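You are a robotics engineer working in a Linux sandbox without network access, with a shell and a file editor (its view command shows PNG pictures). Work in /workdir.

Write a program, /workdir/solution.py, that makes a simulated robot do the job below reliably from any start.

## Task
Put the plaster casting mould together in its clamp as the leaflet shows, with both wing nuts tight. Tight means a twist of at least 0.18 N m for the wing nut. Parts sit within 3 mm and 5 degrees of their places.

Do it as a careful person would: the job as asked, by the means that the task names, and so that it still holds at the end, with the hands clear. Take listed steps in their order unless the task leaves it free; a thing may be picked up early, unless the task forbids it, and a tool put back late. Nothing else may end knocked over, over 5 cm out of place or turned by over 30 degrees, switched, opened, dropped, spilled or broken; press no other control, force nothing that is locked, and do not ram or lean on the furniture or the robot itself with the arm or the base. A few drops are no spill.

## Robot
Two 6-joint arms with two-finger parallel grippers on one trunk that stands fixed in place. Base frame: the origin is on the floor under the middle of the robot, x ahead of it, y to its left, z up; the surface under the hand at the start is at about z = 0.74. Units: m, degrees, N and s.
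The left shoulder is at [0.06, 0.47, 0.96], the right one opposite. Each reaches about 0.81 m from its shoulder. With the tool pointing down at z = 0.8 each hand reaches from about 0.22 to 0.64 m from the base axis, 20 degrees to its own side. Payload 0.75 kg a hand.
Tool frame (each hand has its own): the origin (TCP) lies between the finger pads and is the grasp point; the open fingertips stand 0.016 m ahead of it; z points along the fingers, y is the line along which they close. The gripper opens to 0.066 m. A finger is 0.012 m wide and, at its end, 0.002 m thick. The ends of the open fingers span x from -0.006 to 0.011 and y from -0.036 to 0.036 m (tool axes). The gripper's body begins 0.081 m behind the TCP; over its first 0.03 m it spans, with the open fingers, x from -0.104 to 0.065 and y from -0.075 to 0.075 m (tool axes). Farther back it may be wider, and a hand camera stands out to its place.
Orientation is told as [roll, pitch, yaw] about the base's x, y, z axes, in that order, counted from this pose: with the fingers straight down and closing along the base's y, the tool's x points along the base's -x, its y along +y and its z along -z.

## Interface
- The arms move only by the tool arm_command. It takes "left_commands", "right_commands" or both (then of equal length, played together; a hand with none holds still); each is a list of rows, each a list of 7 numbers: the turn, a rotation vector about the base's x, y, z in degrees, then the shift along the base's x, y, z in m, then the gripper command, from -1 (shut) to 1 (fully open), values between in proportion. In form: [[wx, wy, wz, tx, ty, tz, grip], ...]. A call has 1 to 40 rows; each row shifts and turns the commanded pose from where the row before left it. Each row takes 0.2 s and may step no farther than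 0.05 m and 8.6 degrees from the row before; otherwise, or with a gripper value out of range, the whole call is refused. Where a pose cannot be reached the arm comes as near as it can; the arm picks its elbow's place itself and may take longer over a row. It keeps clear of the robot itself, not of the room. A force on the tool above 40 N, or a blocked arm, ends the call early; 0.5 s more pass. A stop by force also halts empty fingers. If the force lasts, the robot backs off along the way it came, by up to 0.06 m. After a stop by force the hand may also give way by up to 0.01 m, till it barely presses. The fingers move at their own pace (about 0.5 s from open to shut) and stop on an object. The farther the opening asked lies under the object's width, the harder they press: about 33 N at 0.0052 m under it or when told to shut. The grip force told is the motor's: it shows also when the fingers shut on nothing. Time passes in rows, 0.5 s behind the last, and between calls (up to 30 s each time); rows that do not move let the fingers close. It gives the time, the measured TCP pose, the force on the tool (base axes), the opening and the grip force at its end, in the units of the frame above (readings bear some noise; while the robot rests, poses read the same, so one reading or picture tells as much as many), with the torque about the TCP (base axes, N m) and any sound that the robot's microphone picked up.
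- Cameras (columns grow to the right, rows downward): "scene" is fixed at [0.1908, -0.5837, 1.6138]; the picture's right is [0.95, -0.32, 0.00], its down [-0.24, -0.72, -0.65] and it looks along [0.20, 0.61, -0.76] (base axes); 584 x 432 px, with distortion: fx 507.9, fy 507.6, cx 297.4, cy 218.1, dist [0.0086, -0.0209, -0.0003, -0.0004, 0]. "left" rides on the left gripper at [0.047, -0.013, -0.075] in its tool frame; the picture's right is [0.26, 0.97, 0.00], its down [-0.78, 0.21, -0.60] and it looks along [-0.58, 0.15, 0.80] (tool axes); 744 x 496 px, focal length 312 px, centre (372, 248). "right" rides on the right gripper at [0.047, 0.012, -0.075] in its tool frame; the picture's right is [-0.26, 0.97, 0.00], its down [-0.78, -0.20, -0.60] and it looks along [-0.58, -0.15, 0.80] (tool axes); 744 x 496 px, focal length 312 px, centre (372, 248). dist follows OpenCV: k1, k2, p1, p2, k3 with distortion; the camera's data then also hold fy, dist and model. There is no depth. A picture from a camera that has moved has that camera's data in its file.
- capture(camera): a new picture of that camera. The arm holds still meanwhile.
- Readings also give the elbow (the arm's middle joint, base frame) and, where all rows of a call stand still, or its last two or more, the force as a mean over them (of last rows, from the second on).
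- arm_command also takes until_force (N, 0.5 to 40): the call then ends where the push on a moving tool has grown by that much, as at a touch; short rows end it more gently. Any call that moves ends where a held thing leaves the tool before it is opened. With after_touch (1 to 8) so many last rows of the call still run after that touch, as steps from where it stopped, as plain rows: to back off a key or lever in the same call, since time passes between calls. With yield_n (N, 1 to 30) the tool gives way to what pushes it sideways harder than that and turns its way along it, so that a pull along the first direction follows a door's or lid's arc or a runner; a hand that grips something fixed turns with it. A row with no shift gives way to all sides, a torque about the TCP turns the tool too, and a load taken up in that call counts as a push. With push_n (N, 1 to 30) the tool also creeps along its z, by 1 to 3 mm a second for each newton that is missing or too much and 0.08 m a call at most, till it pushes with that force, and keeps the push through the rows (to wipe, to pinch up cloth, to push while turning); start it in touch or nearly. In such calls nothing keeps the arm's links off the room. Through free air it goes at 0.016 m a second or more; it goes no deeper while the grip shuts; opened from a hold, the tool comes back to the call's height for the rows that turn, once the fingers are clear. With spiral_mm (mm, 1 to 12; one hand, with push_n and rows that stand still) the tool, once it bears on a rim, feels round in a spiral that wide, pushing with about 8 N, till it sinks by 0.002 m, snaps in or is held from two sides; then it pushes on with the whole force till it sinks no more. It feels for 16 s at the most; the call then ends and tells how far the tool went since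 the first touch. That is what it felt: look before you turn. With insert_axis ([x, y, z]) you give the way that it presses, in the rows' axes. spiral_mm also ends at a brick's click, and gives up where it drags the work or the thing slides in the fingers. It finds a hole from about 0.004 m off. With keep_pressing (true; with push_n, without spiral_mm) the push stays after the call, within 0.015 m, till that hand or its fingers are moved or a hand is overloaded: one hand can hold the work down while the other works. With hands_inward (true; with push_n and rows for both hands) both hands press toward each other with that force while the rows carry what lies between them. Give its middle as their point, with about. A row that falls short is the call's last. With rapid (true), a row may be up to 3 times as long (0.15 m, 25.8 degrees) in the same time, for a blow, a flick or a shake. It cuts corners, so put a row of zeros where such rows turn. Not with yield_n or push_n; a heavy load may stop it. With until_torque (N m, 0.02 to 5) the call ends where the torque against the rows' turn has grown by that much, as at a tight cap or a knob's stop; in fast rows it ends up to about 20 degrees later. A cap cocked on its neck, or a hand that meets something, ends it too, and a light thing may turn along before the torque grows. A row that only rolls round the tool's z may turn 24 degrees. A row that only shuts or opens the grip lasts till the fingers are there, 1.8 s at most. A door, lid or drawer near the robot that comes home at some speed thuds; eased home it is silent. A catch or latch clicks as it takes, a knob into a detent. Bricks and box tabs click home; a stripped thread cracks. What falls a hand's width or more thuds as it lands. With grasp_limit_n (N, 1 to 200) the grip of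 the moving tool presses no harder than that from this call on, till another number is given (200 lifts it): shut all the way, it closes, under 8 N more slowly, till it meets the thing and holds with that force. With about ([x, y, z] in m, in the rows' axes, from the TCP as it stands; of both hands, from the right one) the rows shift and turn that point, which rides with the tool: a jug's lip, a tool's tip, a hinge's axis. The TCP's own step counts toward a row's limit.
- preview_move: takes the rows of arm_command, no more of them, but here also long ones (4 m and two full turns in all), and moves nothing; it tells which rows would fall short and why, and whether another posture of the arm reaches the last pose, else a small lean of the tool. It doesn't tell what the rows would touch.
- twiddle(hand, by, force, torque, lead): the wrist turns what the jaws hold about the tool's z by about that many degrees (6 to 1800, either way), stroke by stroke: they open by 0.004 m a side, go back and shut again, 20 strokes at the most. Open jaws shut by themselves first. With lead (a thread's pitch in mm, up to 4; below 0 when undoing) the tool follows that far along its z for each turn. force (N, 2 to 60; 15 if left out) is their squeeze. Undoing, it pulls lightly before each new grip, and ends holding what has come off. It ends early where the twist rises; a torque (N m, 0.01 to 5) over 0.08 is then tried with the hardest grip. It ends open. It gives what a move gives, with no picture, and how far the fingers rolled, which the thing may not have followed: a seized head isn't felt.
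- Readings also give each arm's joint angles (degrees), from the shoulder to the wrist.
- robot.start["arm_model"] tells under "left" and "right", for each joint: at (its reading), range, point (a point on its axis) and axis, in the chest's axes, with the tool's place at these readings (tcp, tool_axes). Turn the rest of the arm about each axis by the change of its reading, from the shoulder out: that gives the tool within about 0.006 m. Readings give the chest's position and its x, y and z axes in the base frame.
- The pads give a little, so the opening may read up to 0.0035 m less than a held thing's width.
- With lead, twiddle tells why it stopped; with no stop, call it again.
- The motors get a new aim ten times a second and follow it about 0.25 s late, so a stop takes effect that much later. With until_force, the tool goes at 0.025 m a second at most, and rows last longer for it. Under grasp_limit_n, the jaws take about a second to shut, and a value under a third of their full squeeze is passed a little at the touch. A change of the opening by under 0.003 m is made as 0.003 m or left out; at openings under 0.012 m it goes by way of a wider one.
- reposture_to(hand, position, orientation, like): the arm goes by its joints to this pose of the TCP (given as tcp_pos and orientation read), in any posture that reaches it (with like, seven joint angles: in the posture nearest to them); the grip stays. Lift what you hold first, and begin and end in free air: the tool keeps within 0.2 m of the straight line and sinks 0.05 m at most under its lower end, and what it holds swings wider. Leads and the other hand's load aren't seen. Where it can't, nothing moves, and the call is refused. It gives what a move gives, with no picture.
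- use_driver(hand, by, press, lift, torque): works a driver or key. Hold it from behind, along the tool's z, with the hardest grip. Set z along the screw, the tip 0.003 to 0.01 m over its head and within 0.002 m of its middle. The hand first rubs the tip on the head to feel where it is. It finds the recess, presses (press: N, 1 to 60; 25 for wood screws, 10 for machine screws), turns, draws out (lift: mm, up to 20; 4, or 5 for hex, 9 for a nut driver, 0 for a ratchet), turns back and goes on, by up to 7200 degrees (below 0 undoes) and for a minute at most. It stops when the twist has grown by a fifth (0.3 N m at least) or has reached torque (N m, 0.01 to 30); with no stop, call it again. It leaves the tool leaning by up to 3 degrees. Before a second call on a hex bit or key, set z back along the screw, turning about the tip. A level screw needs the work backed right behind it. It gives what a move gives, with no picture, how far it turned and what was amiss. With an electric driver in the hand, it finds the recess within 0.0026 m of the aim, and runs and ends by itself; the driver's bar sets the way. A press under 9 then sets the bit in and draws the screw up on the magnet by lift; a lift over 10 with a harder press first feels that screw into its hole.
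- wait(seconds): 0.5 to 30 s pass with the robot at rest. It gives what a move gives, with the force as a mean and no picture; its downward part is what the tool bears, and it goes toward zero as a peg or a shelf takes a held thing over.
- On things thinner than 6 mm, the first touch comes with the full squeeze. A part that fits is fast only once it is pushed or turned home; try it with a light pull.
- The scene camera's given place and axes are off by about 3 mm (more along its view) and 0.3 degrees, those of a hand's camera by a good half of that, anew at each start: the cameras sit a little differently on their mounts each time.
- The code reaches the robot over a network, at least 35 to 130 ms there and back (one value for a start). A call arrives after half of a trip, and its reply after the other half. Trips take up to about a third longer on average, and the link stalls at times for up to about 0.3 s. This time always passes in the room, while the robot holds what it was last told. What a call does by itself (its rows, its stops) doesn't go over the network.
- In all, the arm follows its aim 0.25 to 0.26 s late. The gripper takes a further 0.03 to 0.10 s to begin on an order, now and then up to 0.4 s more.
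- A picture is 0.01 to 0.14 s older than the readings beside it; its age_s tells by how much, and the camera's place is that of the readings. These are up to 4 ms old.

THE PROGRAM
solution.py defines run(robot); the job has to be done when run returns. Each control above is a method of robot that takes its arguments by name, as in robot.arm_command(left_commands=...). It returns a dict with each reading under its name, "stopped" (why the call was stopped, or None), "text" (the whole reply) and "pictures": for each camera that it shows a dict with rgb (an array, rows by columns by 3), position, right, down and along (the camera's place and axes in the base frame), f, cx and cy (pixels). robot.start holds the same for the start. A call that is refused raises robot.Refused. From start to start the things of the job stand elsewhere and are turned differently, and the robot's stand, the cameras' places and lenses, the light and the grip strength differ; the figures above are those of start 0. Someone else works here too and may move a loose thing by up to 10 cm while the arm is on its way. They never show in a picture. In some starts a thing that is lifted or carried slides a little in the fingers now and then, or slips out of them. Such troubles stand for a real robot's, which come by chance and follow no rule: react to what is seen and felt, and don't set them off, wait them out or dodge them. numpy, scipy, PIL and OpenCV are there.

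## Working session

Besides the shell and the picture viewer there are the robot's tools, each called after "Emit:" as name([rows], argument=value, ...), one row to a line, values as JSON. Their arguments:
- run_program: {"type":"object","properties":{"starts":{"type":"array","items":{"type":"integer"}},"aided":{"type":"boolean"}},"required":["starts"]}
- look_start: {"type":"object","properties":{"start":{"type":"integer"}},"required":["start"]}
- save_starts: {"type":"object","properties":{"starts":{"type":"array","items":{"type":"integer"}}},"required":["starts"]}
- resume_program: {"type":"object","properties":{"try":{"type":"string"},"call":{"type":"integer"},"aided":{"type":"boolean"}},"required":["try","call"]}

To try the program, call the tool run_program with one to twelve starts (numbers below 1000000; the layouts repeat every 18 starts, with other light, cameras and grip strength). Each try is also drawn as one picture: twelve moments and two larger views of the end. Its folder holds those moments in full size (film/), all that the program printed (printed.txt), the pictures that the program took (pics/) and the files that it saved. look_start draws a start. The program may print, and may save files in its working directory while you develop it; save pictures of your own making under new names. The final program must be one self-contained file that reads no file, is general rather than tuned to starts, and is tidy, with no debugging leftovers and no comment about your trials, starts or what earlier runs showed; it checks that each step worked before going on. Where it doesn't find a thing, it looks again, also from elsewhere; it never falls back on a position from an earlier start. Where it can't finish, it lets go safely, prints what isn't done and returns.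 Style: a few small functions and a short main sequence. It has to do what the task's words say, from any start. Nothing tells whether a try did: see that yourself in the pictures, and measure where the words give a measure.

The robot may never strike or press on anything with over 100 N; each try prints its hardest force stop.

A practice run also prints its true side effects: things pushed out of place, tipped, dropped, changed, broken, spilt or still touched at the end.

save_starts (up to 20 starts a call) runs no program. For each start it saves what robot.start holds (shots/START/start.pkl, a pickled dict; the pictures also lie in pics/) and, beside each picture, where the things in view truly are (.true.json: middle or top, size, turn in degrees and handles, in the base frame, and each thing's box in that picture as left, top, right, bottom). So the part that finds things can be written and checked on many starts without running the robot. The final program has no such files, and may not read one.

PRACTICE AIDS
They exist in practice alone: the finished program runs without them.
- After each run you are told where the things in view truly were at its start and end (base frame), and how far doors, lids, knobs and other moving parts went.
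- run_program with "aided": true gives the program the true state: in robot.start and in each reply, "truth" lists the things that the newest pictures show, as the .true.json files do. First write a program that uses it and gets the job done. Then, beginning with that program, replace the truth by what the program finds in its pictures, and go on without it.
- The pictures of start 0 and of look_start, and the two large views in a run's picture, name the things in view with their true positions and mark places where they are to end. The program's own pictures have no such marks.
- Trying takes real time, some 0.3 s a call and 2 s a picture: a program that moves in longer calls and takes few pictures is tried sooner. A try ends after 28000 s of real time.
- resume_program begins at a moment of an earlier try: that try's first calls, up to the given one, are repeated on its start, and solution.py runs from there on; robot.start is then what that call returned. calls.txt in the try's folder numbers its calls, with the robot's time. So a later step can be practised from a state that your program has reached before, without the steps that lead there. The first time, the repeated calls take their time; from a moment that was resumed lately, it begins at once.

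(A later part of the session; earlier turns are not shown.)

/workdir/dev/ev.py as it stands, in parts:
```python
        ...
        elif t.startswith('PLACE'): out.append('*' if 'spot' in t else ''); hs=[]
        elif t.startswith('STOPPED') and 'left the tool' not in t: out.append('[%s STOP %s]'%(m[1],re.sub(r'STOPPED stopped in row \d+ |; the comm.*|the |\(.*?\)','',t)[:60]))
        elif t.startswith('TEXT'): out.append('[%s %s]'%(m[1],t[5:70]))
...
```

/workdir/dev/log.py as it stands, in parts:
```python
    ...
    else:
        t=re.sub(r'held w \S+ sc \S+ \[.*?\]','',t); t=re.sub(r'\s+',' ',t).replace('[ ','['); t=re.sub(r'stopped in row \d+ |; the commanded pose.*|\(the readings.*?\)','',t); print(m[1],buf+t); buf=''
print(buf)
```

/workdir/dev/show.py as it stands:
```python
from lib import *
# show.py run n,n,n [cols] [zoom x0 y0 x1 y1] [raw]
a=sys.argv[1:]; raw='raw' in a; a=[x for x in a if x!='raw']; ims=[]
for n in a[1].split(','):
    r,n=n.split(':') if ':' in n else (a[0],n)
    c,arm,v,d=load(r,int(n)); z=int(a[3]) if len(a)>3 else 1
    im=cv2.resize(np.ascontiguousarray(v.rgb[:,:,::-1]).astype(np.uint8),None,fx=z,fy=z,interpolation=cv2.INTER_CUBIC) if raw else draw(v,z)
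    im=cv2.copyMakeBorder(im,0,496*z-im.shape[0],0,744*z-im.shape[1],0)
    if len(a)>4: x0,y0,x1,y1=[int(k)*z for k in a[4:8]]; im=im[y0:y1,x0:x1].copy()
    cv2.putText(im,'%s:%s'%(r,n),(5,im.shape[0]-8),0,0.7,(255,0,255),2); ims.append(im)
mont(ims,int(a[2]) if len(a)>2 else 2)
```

View /tmp/a.png

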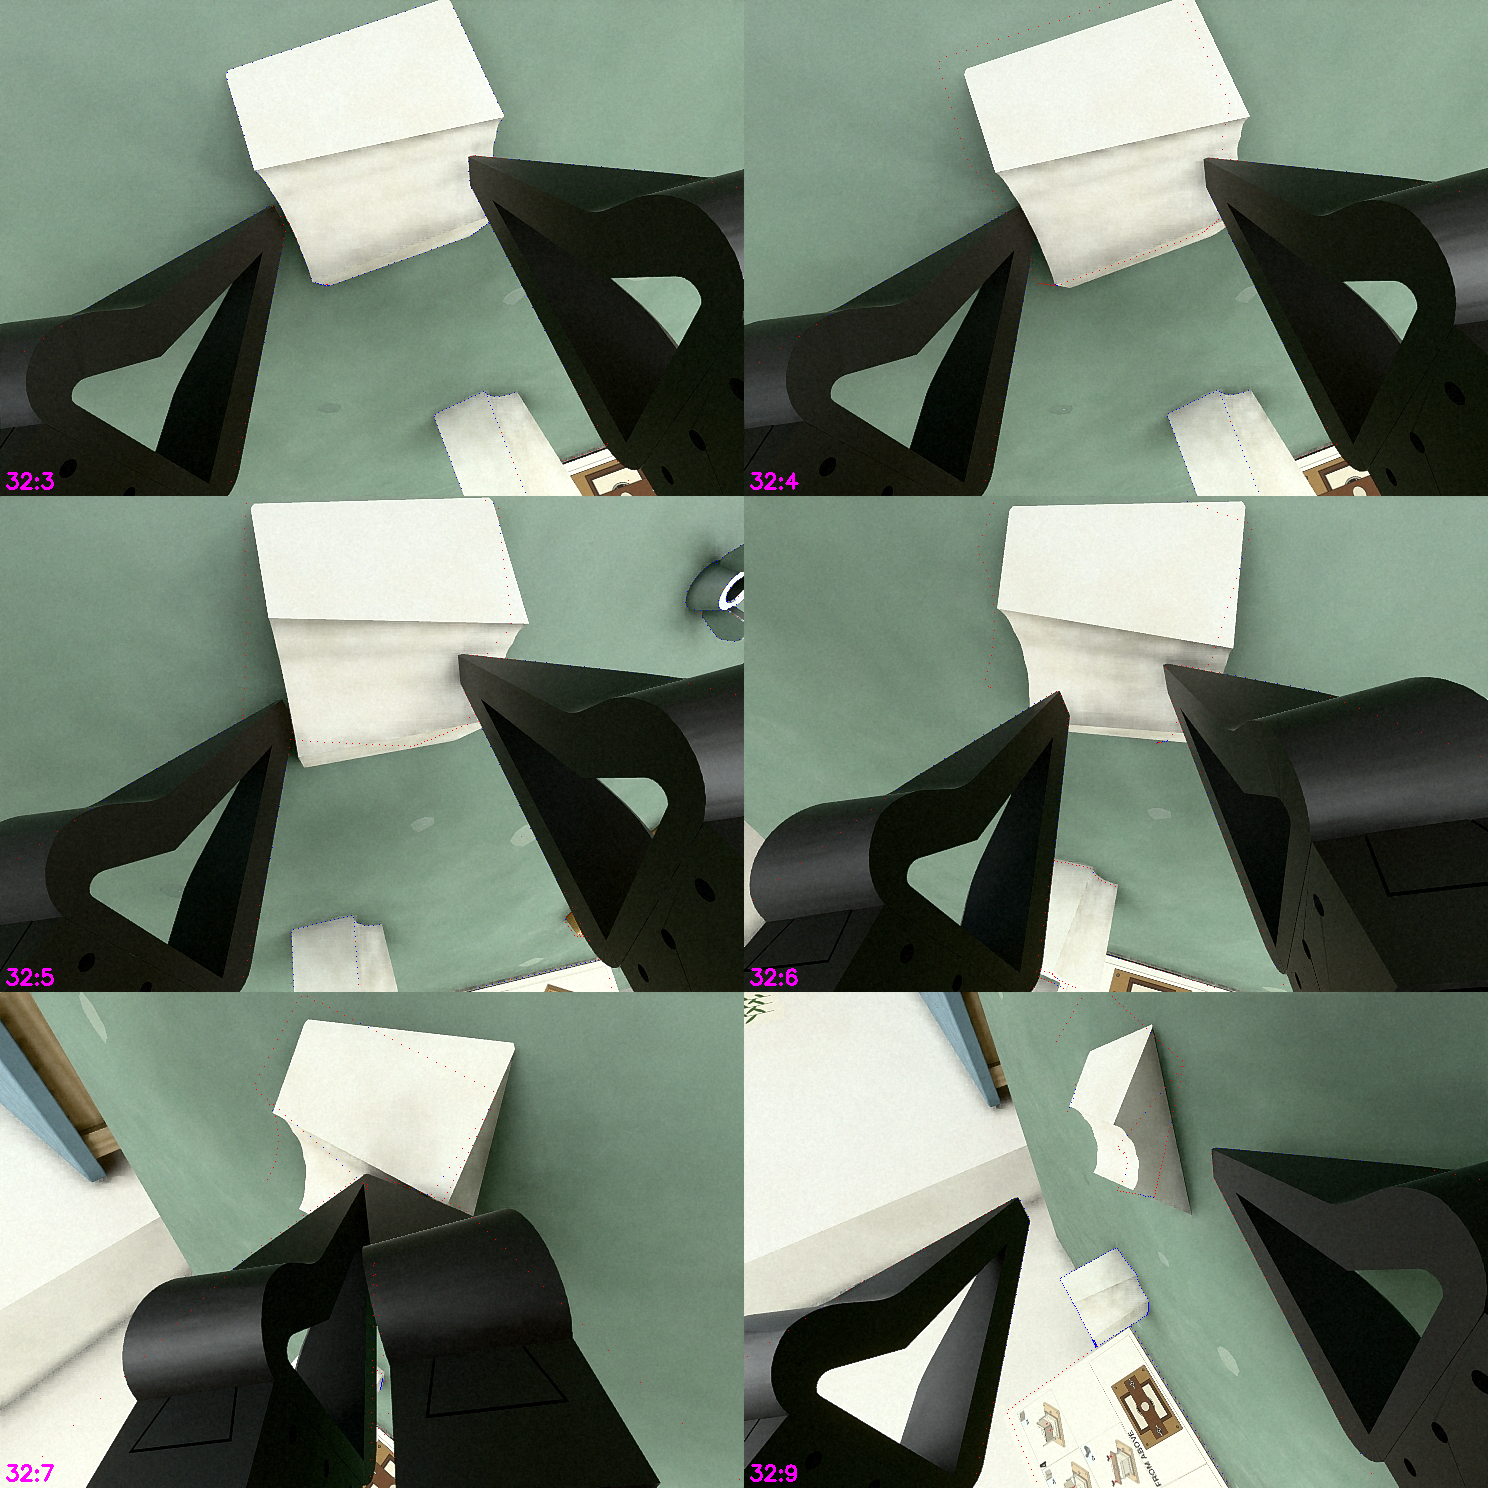

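```bash
cd /workdir/runs; f(){ awk -F'[[ ]' -v a=$2 -v b=$3 '$2>=a && $2<=b' $1/printed.txt | grep -v look| sed 's/  */ /g; s/\(sc [0-9]\.[0-9][0-9]\)[0-9]*/\1/; s/ [0-9]*s\]/]/' | cut -c1-170; echo; }; f 025_start21 33 100;  f 025_start21 162 200; grep -h PICK 02[45]*/printed.txt | awk '{print $4,$9,$6,$7,$8,$11,$NF}' | sort | awk '{k=$1" "$2; s[k]=s[k]" "$3($4=="s0"?"":$4)($5=="l0"?"":$5)":"$6"/"$7} END{for(k in s) print k,s[k]}'
```

```text
[33] held w 41.0 sc 0.69 [ 21.7 0.5 25.3 -13.6 53.2 -27.9] err [ 1.5 3.2 -0.2]
[33] PICK foot left t-55 s0 l0 w42 w 41.0 in hand [ 0.3 0.9 1.2 0.4 -0.7 -0.4] score 0.69
[33] PLACE foot foot [ 0. 0. 18. 0. 0. 0.] cost 0.0
[38] held w 41.0 sc 0.61 [ 21.1 0.8 25.7 -13. 52.1 -27.1] off [ 2.8 -1. 25.5] rot [-0.5 -1.3 -0.6] err [ 2.5 3.7 -1. ]
[39] settle 1 calls miss [-0.8 -1.2 0.3] max 1.9 q [ 52. 57. 63. -61. 22. 72.]
[41] held w 41.0 sc 0.58 [ 21.1 0.4 25.5 -13.7 52.7 -27.7] off [-1.5 1.3 15.1] rot [0.7 0.3 0.5] err [ 1.3 3.5 -0.4]
[47] settle 6 calls miss [ 0.5 -0.4 2.3] max 1.2 q [ 52. 57. 63. -64. 21. 76.]
[50] held w 41.0 sc 0.46 [ 22.2 1.2 25.3 -12.7 52.7 -27.9] off [-0.6 1.1 5. ] rot [-1.3 -0. -0.6] err [ 1. 4.6 -0.5]
[53] held w 41.0 sc 0.44 [ 23.7 2.1 24.5 -11.3 52.2 -29.1] off [ 1.1 -2.2 4.7] rot [-2.6 -0.3 0.6] err [-0.5 6.5 -1.9]
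[57] held w 41.0 sc 0.37 [ 23.7 2.1 24.5 -11.3 52.2 -29.1] off [-3.9 2.1 13.5] rot [-2.9 0.1 -0. ] err [-0.5 6.8 -1. ]
[60] settle 3 calls miss [-1. -0.2 2.1] max 1.4 q [ 52. 58. 59. -54. 24. 63.]
[62] held w 41.0 sc 0.39 [ 23.7 2.1 24.5 -11.3 52.2 -29.1] off [-0. -0. 13.4] rot [-0. 0.4 -0.1] err [-0.5 7. -2.1]
[67] settle 5 calls miss [ 0.5 -0.2 1.2] max 0.7 q [ 52. 58. 60. -56. 24. 66.]
[70] held w 41.0 sc 0.37 [ 23.7 2.1 24.5 -11.3 52.2 -29.1] off [-1.1 0.2 9.3] rot [-0.3 -0.2 -0.1] err [ 0.2 6.2 -1.2]
[73] held w 41.0 sc 0.42 [ 23.7 2.1 24.5 -11.3 52.2 -29.1] off [ 3.5 -3.4 7.6] rot [-0.8 -0.4 0. ] err [-0.2 6.7 -0.9]
[77] held w 41.0 sc 0.36 [ 23.7 2.1 24.5 -11.3 52.2 -29.1] off [-0.8 -0.7 18.7] rot [-0.5 -0. -0.2] err [-0.5 5.5 -1.8]
[78] settle 1 calls miss [ 0.3 -0.9 -4.3] max 1.8 q [ 52. 57. 60. -54. 24. 64.]
[80] held w 41.0 sc 0.40 [ 23.7 2.1 24.5 -11.3 52.2 -29.1] off [-1.2 1. 19.2] rot [0. 0.2 0. ] err [ 0.2 6.1 -1.3]
[83] settle 3 calls miss [ 0. 0.2 -1. ] max 0.7 q [ 52. 58. 59. -56. 24. 65.]
[86] held w 40.7 sc 0.65 [ 24.6 -0.1 27.8 -14.8 52.7 -30.6] off [ 2.1 -6. 7.8] rot [1.7 0. 2.6] err [ 0.2 2.9 -0.7]
[89] held w 40.7 sc 0.70 [ 24.5 -0.4 27.5 -14. 52.8 -30.8] off [ 1.3 -3.2 4.1] rot [-0.9 -0.4 -0.2] err [-0.6 1.4 -0.4]
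[93] held w 40.7 sc 0.50 [ 25.2 -0.4 27.6 -13.4 52.7 -31.3] off [-0.7 -3.3 7.1] rot [1.2 1. 3.3] err [-0.3 1.8 -0.4]
[95] settle 2 calls miss [-0.7 0.1 0.2] max 1.0 q [ 51. 56. 64. -59. 19. 67.]
[97] held w 40.7 sc 0.42 [ 25.7 0.4 27.9 -12.3 51.8 -31.7] off [-0.1 1.2 14.2] rot [-1.3 -0.4 -0.3] err [-0.1 3.9 -2.3]
[100] settle 3 calls miss [-0.2 -0.2 0.6] max 0.4 q [ 51. 57. 62. -55. 21. 63.]

[162] held w 41.4 sc 0.78 [17.7 0.2 29. -0. 34.3 0.1] err [-1.9 0.4 0.7]
[162] PICK foot right t-35 s0 l0 w42 w 41.4 in hand [ 1.9 0.2 -0.5 -0. -0.7 0.1] score 0.78
[162] PLACE foot foot [ 0. 0. 18. 0. 0. 0.] cost 0.0
[167] held w 41.4 sc 0.66 [17.7 0. 29.3 -0.1 34.2 -0.2] off [ 3. -2.1 26. ] rot [ 0. -0.3 0.4] err [-0.6 1.7 -0.5]
[169] settle 2 calls miss [ 1.1 -0.4 2. ] max 1.7 q [ 50. 55. 58. -35. 50. 69.]
[171] held w 41.4 sc 0.65 [17. 0.1 29.9 0.2 34.6 0.3] off [-0.1 0.6 12.3] rot [-0.4 0.2 -0.7] err [ 1.5 0.5 -0.2]
[174] settle 3 calls miss [0.1 1. 0.1] max 1.2 q [ 50. 54. 59. -36. 49. 69.]
[177] held w 41.4 sc 0.62 [17.4 0.1 29.5 0.2 34.4 0.1] off [ 1.8 2.9 10.7] rot [ 0.6 -0.9 -0. ] err [0.2 1.6 0.2]
[180] held w 41.4 sc 0.68 [17.4 0.1 29.5 -0.2 34.6 -0.3] off [1.1 0.5 4.7] rot [0.6 0.2 0.5] err [-0.2 2.3 0.2]
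[184] held w 41.4 sc 0.61 [17.7 0.1 29.1 -0.7 34.5 -0.8] off [ 2.4 -3.1 21.1] rot [-0. -0.5 0.8] err [-0.2 1.9 -0.4]
[187] settle 3 calls miss [ 1.5 -0.8 0.5] max 1.8 q [ 50. 55. 57. -36. 51. 70.]
[189] held w 41.4 sc 0.62 [17.7 -0.1 29.3 -0.2 34.4 -0.1] off [-1.6 0.2 13.8] rot [-0.5 -0. -1. ] err [-1.1 2.3 0.3]
[191] settle 2 calls miss [ 0.7 -0. 0.7] max 0.8 q [ 50. 55. 58. -35. 50. 69.]
[194] held w 41.4 sc 0.86 [17.6 -0.1 29.3 0.3 35. 0.5] off [-0.7 -0.6 1.2] rot [-0.5 0.5 -0.2] err [-1. 1.6 0.7]
[198] PLACED foot off [-0.7 -0.5 0. -0. 0. 0.1] score 0.91 
[198] MARK placed
[198] PLAN side at [ 391.4 -301.5 35. ] right t30 s0 l5 w15 cost 4.8 seat margin 5 7.0s

nut w38  t-10:38.6/0.83 t-10:38.6/0.84 t-10:38.7/0.91 t-10:38.8/0.90 t-20l-10:38.2/0.79 t-20:38.6/0.83 t-25:38.4/0.86 t-25:38.5/0.87 t-35:38.6/0.89 t-40:38.4/0.87 t-40:38.7/0.91 t-40:38.9/0.88 t-5:38.5/0.86 t5:38.5/0.90 t5:38.8/0.95
nut w4  t-40l5:2.9/0.82 t-45s12:2.9/0.77
foot w42  t-15:41.0/0.84 t-15:41.0/0.85 t-15:41.1/0.84 t-15:41.2/0.88 t-15:41.4/0.86 t-20:40.9/0.84 t-35:41.1/0.86 t-35:41.1/0.88 t-35:41.4/0.78 t-50:41.0/0.83 t-55:41.0/0.69 t0:41.5/0.88 t35:41.2/0.90 t5:41.4/0.83 t5:41.4/0.86 t5:41.5/0.87 t5:41.6/0.86 t5:41.6/0.87
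collar w24  t-15:24.8/0.88 t-15:24.9/0.91 t-15:25.1/0.90 t-20:24.8/0.90 t30:24.1/0.97 t35:25.0/0.98 t40:24.5/0.86 t5:24.6/0.94 t5:25.0/0.92 t5:25.1/0.95
side w15  t-10:16.1/0.84 t-10:16.1/0.89 t-10:16.5/0.70 t-15l-15:15.6/0.76 t-15:15.8/0.91 t-15:16.0/0.71 t-15:16.0/0.72 t-15:16.0/0.90 t-15:16.0/0.94 t-15:16.1/0.61 t-15:16.1/0.85 t-15:16.2/0.79 t-15:16.2/0.84 t-15:16.2/0.86 t-15:16.2/0.87 t-20:15.6/0.86 t-20:15.8/0.99 t-20:15.9/0.69 t-20:16.2/0.96 t-20l5:16.2/0.79 t-25:15.7/0.80 t-30:15.8/0.68 t-35:16.0/0.87 t-35:16.2/0.74 t-35l5:16.2/0.82 t-40:17.2/0.11 t-40:17.5/0.80 t-45:18.0/0.17 t-5:16.2/0.86 t-5:16.3/0.90 t-5:16.4/0.93 t-55:17.9/0.32 t0:16.0/0.88 t0:16.3/0.92 t0:16.3/0.92 t0:16.4/0.76 t0:16.5/0.93 t10:15.8/0.87 t10:15.8/0.94 t10:15.9/0.99 t10:16.2/0.89 t30l-5:16.5/0.72 t30l-5:17.2/0.79 t30:17.4/0.71 t30l5:17.3/0.82 t30l5:17.7/0.79 t35:17.9/0.95 t40:18.0/0.77 t40:18.1/0.77 t45:20.0/0.78 t45s10l-5:20.2/0.64 t5:15.9/0.90 t5:16.0/0.88 t5:16.1/0.89 t5:16.2/0.76 t5:16.2/0.86 t5:16.2/0.88 t5:16.2/0.90 t5:16.2/0.95 t5:16.3/0.91 t5:16.4/0.86 t5:16.4/0.87 t5:16.4/0.87 t5:16.4/0.91 t50s-10l10:20.0/0.69 t50:20.3/0.97 t50s40:21.6/0.77 t55s20l-10:20.2/0.76
bar w10  t-30l15:9.2/0.78
bar w50  t-10:49.1/0.88 t-10:49.2/0.89 t-25:49.4/0.83 t-25:49.4/0.92 t-25:49.5/0.89 t-30:49.3/0.87 t-40s16:49.3/0.78 t-45:49.3/0.57 t-5:49.0/0.87 t30:49.3/0.86 t40s-16:49.2/0.84 t40:49.5/0.71 t5:49.0/0.91
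nut w19  t-15:16.2/0.71 t-25:16.1/0.85 t-35:3.0/0.03 t-40:17.6/0.78 t25:16.0/0.54
```

```bash
cd /workdir/dev; python show.py 25.21 14,15,16,17,18,19 2
```

```text
(no output)
```

View /tmp/a.png

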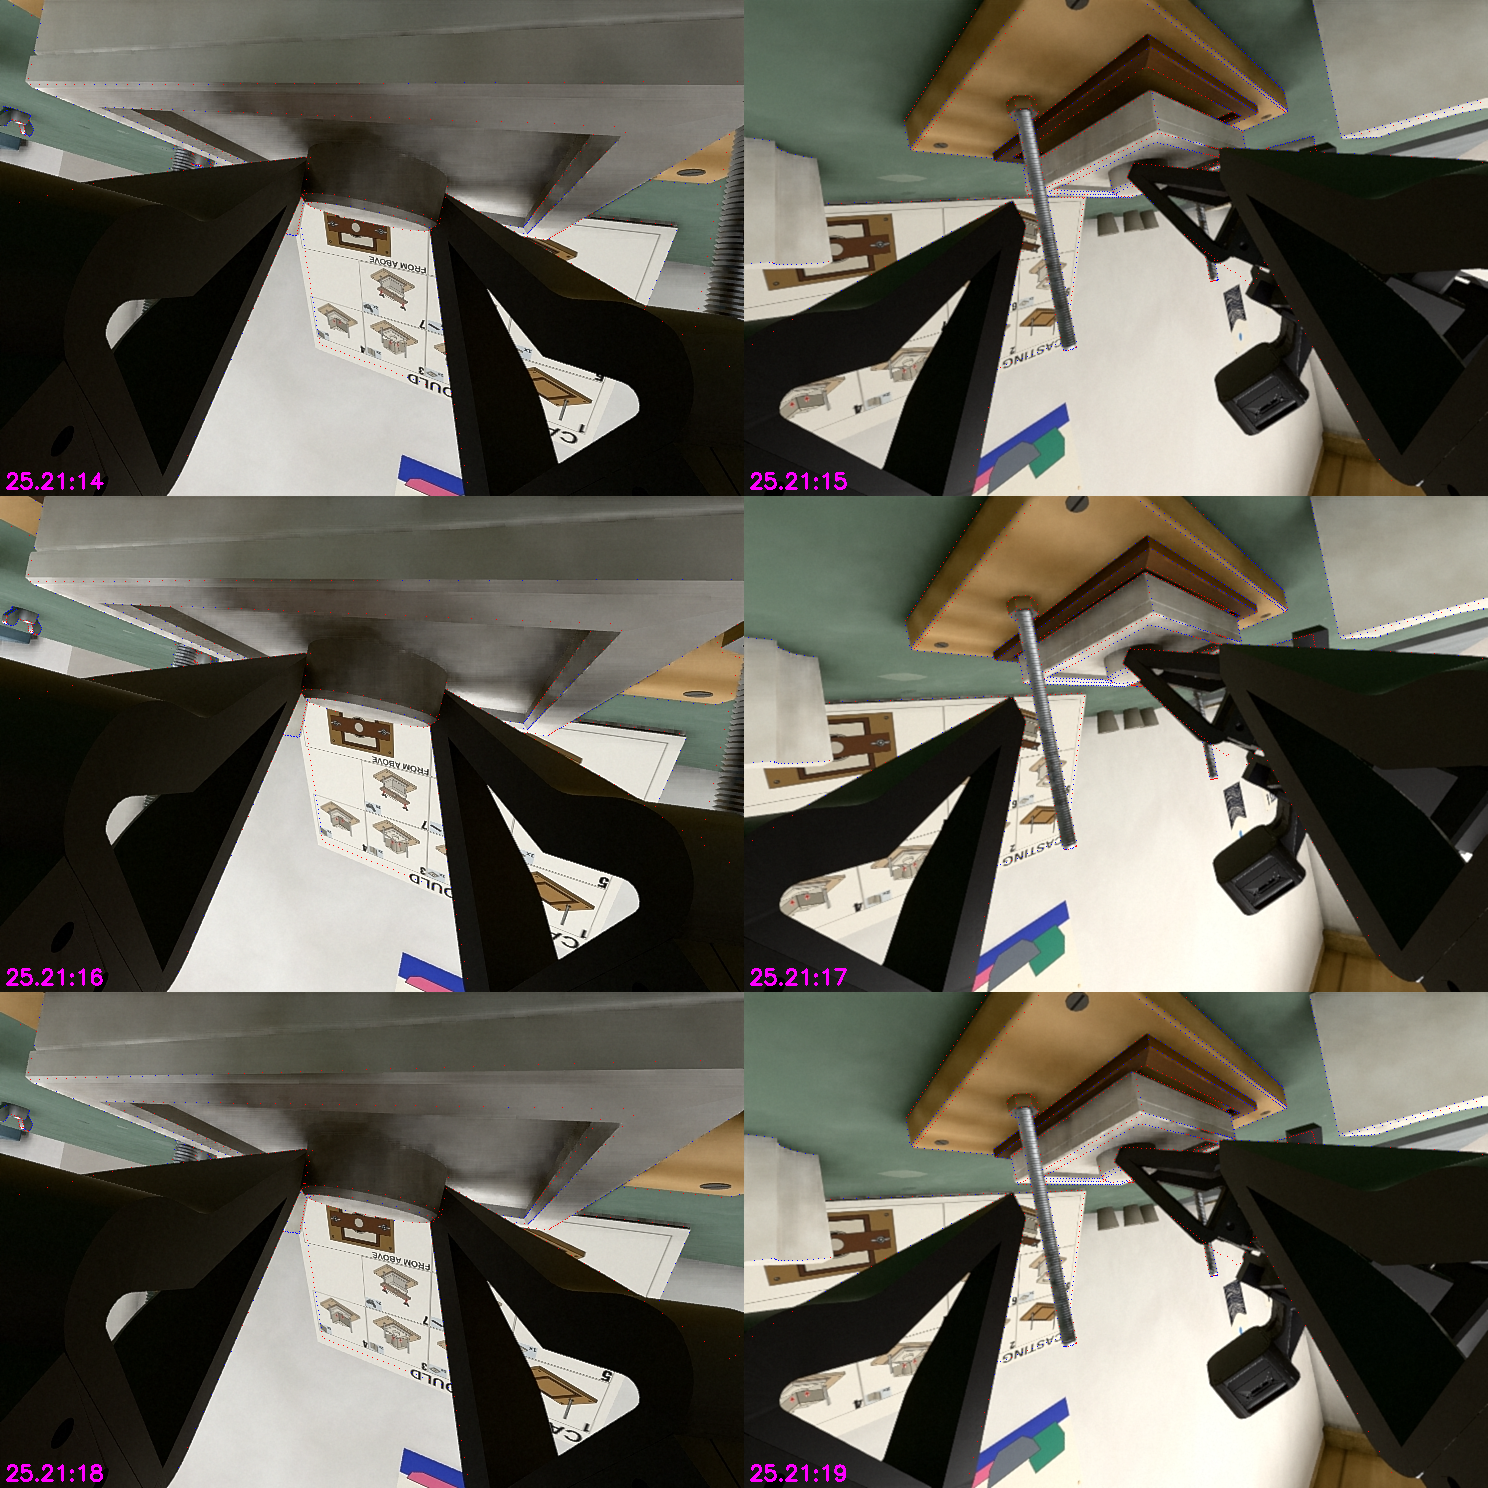

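```bash
cd /workdir/runs; f(){ awk -F'[[ ]' -v a=$2 -v b=$3 '$2>=a && $2<=b' $1/printed.txt | sed 's/  */ /g; s/\(sc [0-9]\.[0-9][0-9]\)[0-9]*/\1/; s/ [0-9]*s\]/]/; s/(the readings.*//; s/; the comm.*//' | cut -c1-150; echo; }; f 025_start32 595 740
```

```text
[597] settle 4 calls miss [0.4 0.9 2.7] max 1.4 q [43. 55. 34. -1. 90. 61.]
[599] roll -36 T 0.05 w 21.8 lag [-0.2 -3.6 2.4 0.1 -1.5 -0.2]
[600] roll -26 T 0.09 w 21.8 lag [-0.2 -3.5 2.2 0. -1.2 0.1]
[601] roll -16 T 0.06 w 22.4 lag [-0.2 -3.6 2.6 0. -1.4 -0.4]
[602] roll -5 T 0.05 w 22.0 lag [-0.3 -3.2 1.7 0. -0.7 0.2]
[603] roll 4 T 0.08 w 22.2 lag [-0.3 -3.2 2. -0.1 -1.1 -0.3]
[604] roll 14 T 0.12 w 22.4 lag [-0.4 -2.9 1.4 -0.1 -0.6 -0.1]
[605] roll 24 T 0.10 w 22.4 lag [-0.3 -3. 1.6 -0.1 -0.9 -0.3]
[606] roll 34 T 0.11 w 22.4 lag [-0.3 -3. 1.5 -0.1 -0.9 -0.1]
[607] roll 44 T 0.13 w 22.6 lag [-0.3 -3.1 1.7 -0.1 -1. -0.1]
[608] roll 54 T 0.16 w 22.8 lag [-0.3 -3.1 1.8 0. -1.1 -0.2]
[609] roll 64 T 0.14 w 22.8 lag [-0.3 -3. 1.7 -0. -1.2 -0.2]
[610] roll 74 T 0.17 w 23.0 lag [-0.3 -3.1 2. 0. -1.4 -0.5]
[611] roll 84 T 0.23 w 23.2 lag [-0.2 -3.1 1.9 -0. -1.4 -0.2]
[612] roll 94 T 0.26 w 23.6 lag [-0.2 -3.2 2.2 -0.1 -1.6 -0.5]
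[613] roll 104 T 0.31 w 23.6 lag [-0.1 -3.2 2.2 -0.1 -1.7 -0.7]
[615] look 173 left cl89 le70 co93 ba75 nu85 jump [ 1.8 0.8 -1.7 -0.3 0.4 0.4] 0.6s
[615] REL met -31 gap -0.86 yaw 177 [(124, 90.0, 1), (141, 67.0, 0), (140, 87.0, 0)]
[618] look 174 left cl82 le70 fo58 co99 ba63 nu95 jump [ 0.7 1.9 2.5 0.4 -0.2 -0. ] 0.8s
[618] SPANNER left wing nut left tilt 4 gap 1.38
[623] settle 4 calls miss [0.8 0. 1.4] max 1.0 q [29. 29. 80. -2. 69. 92.]
[625] roll -67 T 0.11 w 22.0 lag [-0.3 -2.4 0.4 0.2 -0.8 -0.6]
[626] roll -57 T 0.08 w 22.4 lag [-0.3 -2.3 0.3 0.2 -0.8 -0.5]
[627] roll -47 T 0.14 w 22.8 lag [-0.3 -2.3 0.3 0.2 -0.9 -0.6]
[628] roll -37 T 0.15 w 23.2 lag [-0.3 -2.2 0.2 0. -1. -0.6]
[629] roll -27 T 0.19 w 23.0 lag [-0.3 -2.2 0.3 -0. -1.2 -0.6]
[630] roll -17 T 0.18 w 22.8 lag [-0.3 -2.1 0.1 0. -1.1 -0.8]
[631] roll -7 T 0.13 w 22.4 lag [-0.3 -2.1 -0. 0.1 -1.2 -0.8]
[632] roll 3 T 0.10 w 22.2 lag [-0.3 -2.2 0. 0.4 -0.7 -0.5]
[633] roll 13 T 0.12 w 22.6 lag [-0.2 -2.1 -0. 0.3 -0.6 -0.8]
[634] roll 24 T 0.13 w 22.6 lag [-0.1 -2. -0. 0.2 -0.6 -0.4]
[635] roll 33 T 0.13 w 22.6 lag [-0.1 -2.1 0. 0.1 -0.6 -0.5]
[636] roll 43 T 0.19 w 22.8 lag [-0.1 -2.1 0. 0.2 -0.6 -0.8]
[637] roll 54 T 0.16 w 22.8 lag [-0.1 -2. -0.1 0.1 -0.4 -0.1]
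[638] roll 63 T 0.20 w 22.8 lag [-0.1 -2. -0.1 0.2 -0.5 -0.7]
[639] roll 73 T 0.21 w 22.8 lag [-0. -2. -0. 0.1 -0.6 -0.6]
[640] roll 84 T 0.22 w 23.2 lag [-0.1 -2. 0. 0.1 -0.7 -0.3]
[641] roll 93 T 0.20 w 23.2 lag [-0. -2. 0. -0.1 -0.7 -0.9]
[642] roll 103 T 0.23 w 23.4 lag [-0.1 -2.1 0.1 -0. -0.8 -0.6]
[643] roll 113 T 0.21 w 23.4 lag [-0.1 -2. 0. -0.1 -0.8 -0.7]
[644] roll 123 T 0.24 w 23.6 lag [-0.1 -2. 0.1 -0.1 -1. -0.6]
[645] roll 133 T 0.23 w 23.8 lag [-0. -2. 0.1 -0.2 -1. -0.4]
[646] roll 144 T 0.26 w 23.6 lag [ 0.1 -2. 0. -0.2 -1.1 -0.2]
[647] roll 153 T 0.30 w 23.8 lag [ 0.1 -2. -0. -0.2 -1.1 -0.6]
[648] roll 163 T 0.29 w 23.6 lag [ 0.1 -2. 0. -0.1 -1.3 -0.7]
[650] look 175 left cl76 le70 fo29 co83 ba46 nu78 nu85 jump [ 1.3 -1.8 -1.6 -0.1 -0.2 -0. ] 2.1s
[650] REL met -61 gap 0.75 yaw 132 [(124, 90.0, 0), (141, -138.0, 0), (140, 87.0, 0)]
[652] settle 1 calls miss [-1. 0.2 -2.1] max 1.3 q [29. 29. 80. -1. 69. 68.]
[654] roll -41 T 0.07 w 21.6 lag [-0.5 -1. 0.4 0.1 -0.3 -0.4]
[655] roll -31 T 0.02 w 21.6 lag [-0.5 -1. 0.5 -0. -0.5 -0.4]
[656] roll -21 T 0.15 w 22.4 lag [-0.5 -1. 0.5 0.1 -0.2 -0.4]
[657] roll -11 T 0.28 w 23.4 lag [-0.4 -1. 0.4 -0.1 0. -0.6]
[658] roll -1 T 0.30 w 23.6 lag [-0.4 -1. 0.5 -0.2 -0.1 -0.7]
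[659] roll 9 T 0.27 w 23.6 lag [-0.5 -1. 0.6 -0.2 -0.2 -0.9]
[660] roll 19 T 0.30 w 23.8 lag [-0.5 -1. 0.6 -0.2 -0.1 -0.5]
[661] roll 29 T 0.36 w 23.8 lag [-0.5 -1. 0.6 -0.3 -0.2 -0.7]
[662] roll 39 T 0.40 w 23.8 lag [-0.5 -1.1 0.6 -0.4 -0.3 -1.1]
[663] roll 49 T 0.41 w 23.8 lag [-0.5 -1. 0.6 -0.3 -0.4 -1.2]
[664] roll 59 T 0.44 w 23.8 lag [-0.6 -1. 0.6 -0.4 -0.5 -0.9]
[665] roll 69 T 0.49 w 24.0 lag [-0.5 -1.1 0.5 -0.4 -0.5 -1.1]
[666] roll 79 T 0.51 w 24.4 lag [-0.6 -1.1 0.6 -0.4 -0.6 -0.8]
[667] roll 89 T 0.51 w 24.4 lag [-0.5 -1.1 0.6 -0.5 -0.6 -1.2]
[668] roll 99 T 0.54 w 24.6 lag [-0.4 -1.1 0.5 -0.8 -0.7 -0.8]
[669] roll 108 T 0.66 w 25.2 lag [-0.4 -1.1 0.5 -0.7 -0.7 -1.2]
[671] look 176 left cl79 le70 fo56 co100 ba72 nu80 jump [ 1.5 -0.2 0.2 -0.1 0. 0.2] 2.5s
[671] REL met -35 gap -0.11 yaw 9 [(124, 90.0, 0), (140, 99.0, 0), (140, 87.0, 0)]
[674] look 177 left cl96 le70 co98 ba80 nu97 jump [-0.7 0.3 -1. -0.4 -0. -0.2] 0.6s
[674] SPANNER right wing nut left tilt 4 gap -0.44
[677] settle 2 calls miss [0.4 0.1 0.2] max 0.4 q [ 44. 54. 35. -1. 89. 126.]
[679] roll -100 T 0.05 w 22.2 lag [-0.3 -2.4 2.5 0.1 -1.4 -0.3]
[680] roll -90 T 0.08 w 22.2 lag [-0.3 -2.6 2.9 0.1 -1.8 0. ]
[681] roll -80 T 0.11 w 22.8 lag [-0.1 -2.7 3. 0.2 -1.7 -0.3]
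[682] roll -71 T 0.49 w 27.0 lag [ 0.2 -2.6 2.8 0.1 -1.8 -0.7]
[683] roll -60 T 0.27 w 25.8 lag [ 0.6 -2.6 2.9 0.4 -1.7 -0.3]
[684] roll -50 T 0.30 w 26.4 lag [ 0.7 -2.5 2.7 0.4 -1.1 -0.2]
[685] roll -41 T 0.33 w 25.8 lag [ 0.8 -2.5 2.8 0.5 -0.3 -0.8]
[686] STOPPED stopped in row 1 (left hand): the held thing left the tool
[686] roll -30 T -0.01 w 21.0 lag [0. 0. 0. 0. 0. 0.]
[687] roll -21 T 0.15 w 21.2 lag [ 0. 0.1 -0.2 -0.2 0.7 -0.7]
[688] roll -11 T 0.12 w 21.4 lag [ 0. -0. 0.2 -0.6 0.8 -0.6]
[689] roll -1 T 0.13 w 21.0 lag [ 0. 0.1 0.2 -0.8 0.5 -0.5]
[690] roll 9 T 0.18 w 20.8 lag [-0. -0.2 0.9 -1.2 0.5 -0.5]
[691] roll 20 T 0.24 w 20.4 lag [-0.1 -0.1 1. -1.6 0.7 -0.5]
[692] roll 30 T 0.08 w 20.6 lag [ 0.2 -0.2 1.8 -1.6 -1.7 0. ]
[693] roll 40 T 0.07 w 20.8 lag [ 0.2 -0.9 3. -1.5 -2.6 0.1]
[694] roll 50 T 0.04 w 20.6 lag [ 0.1 -1.2 3.7 -1.8 -3. -0. ]
[695] roll 60 T 0.08 w 20.6 lag [-0. -2. 5.3 -1.8 -4.1 -0.3]
[696] roll 70 T 0.11 w 20.4 lag [-0.2 -3. 7.4 -1.9 -5.3 -0.3]
[697] roll 80 T 0.09 w 20.4 lag [-0.4 -2.9 7.1 -2. -5.2 -0.3]
[698] roll 90 T 0.10 w 20.4 lag [0. 0. 0. 0. 0. 0.]
[699] roll 100 T 0.10 w 20.4 lag [-0.1 0.6 -1.1 -0. 0.7 -0.3]
[700] roll 110 T 0.03 w 22.4 lag [ 0.5 -0.1 -0. 0. 0.4 0.3]
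[701] roll 120 T 0.09 w 22.6 lag [ 0.4 0.8 -2. -0.3 1.6 -0.1]
[702] roll 130 T 0.06 w 22.6 lag [ 0.4 0.5 -1.4 -0.4 1.2 -0.2]
[703] roll 140 T 0.12 w 22.6 lag [ 0.4 0.9 -2.1 -0.7 1.5 -0.2]
[704] roll 150 T 0.05 w 23.2 lag [ 1.4 0.4 -1.3 -0.6 0.9 -0. ]
[705] roll 160 T 0.07 w 23.2 lag [ 1.5 0.4 -1.2 -0.7 0.7 0.2]
[708] look 178 left cl65 le70 co98 ba56 nu72 jump [0.1 0.4 0.7 0. 0.1 0. ] 2.2s
[708] REL met -95 gap -1.17 yaw 177 [(124, 90.0, 0), (140, 99.0, 0), (140, 87.0, 0)]
[713] settle 4 calls miss [ 0.5 -0.6 -0.7] max 0.8 q [ 44. 56. 32. -1. 91. 126.]
[715] roll -101 T 0.02 w 22.2 lag [-0.2 -1.9 -0.8 -0. 0.2 -0.6]
[716] roll -91 T 0.01 w 22.2 lag [-0.2 -2. -0.5 0. -0.2 -0.5]
[717] roll -81 T 0.08 w 22.6 lag [-0. -1.9 -0.5 0.2 0. -0.5]
[718] roll -72 T 0.79 w 25.6 lag [ 0.3 -2. -0.1 -0.1 -0.4 -1.6]
[720] look 179 left cl94 le70 fo91 co100 ba75 nu91 jump [ 0.8 -0.9 0.1 0. -0.1 0.1] 2.4s
[720] REL met -95 gap -0.34 yaw 177 [(124, 90.0, 0), (140, 99.0, 0), (140, 87.0, 0)]
[723] look 180 left cl92 le70 fo54 co98 ba78 nu91 jump [-0.5 0.7 1. -0.1 -0.1 0. ] 0.8s
[723] SPANNER left wing nut left tilt 4 gap 0.08
[725] settle 1 calls miss [-0.1 -0.3 -1.7] max 0.7 q [ 29. 29. 80. -1. 70. 124.]
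[727] roll -98 T 0.03 w 21.6 lag [-0.1 -0.6 0. -0.1 -0.3 -0.2]
[728] roll -87 T 0.01 w 21.6 lag [-0.1 -0.6 0. -0.2 -0.3 0.1]
[729] roll -78 T 0.11 w 22.0 lag [-0. -0.6 -0. -0. -0.1 -0.2]
[730] roll -69 T 0.65 w 25.4 lag [ 0.1 -0.7 -0.1 -0. -0.1 -1.6]
[732] look 181 left cl100 le70 co99 ba96 nu88 jump [-0.9 -1.5 -1.4 -0.4 -0. -0. ] 1.7s
[732] REL met -92 gap 0.01 yaw 7 [(124, 90.0, 0), (140, 97.0, 0), (140, 87.0, 0)]
[733] MARK end
[733] real 1717 cpu 281
```

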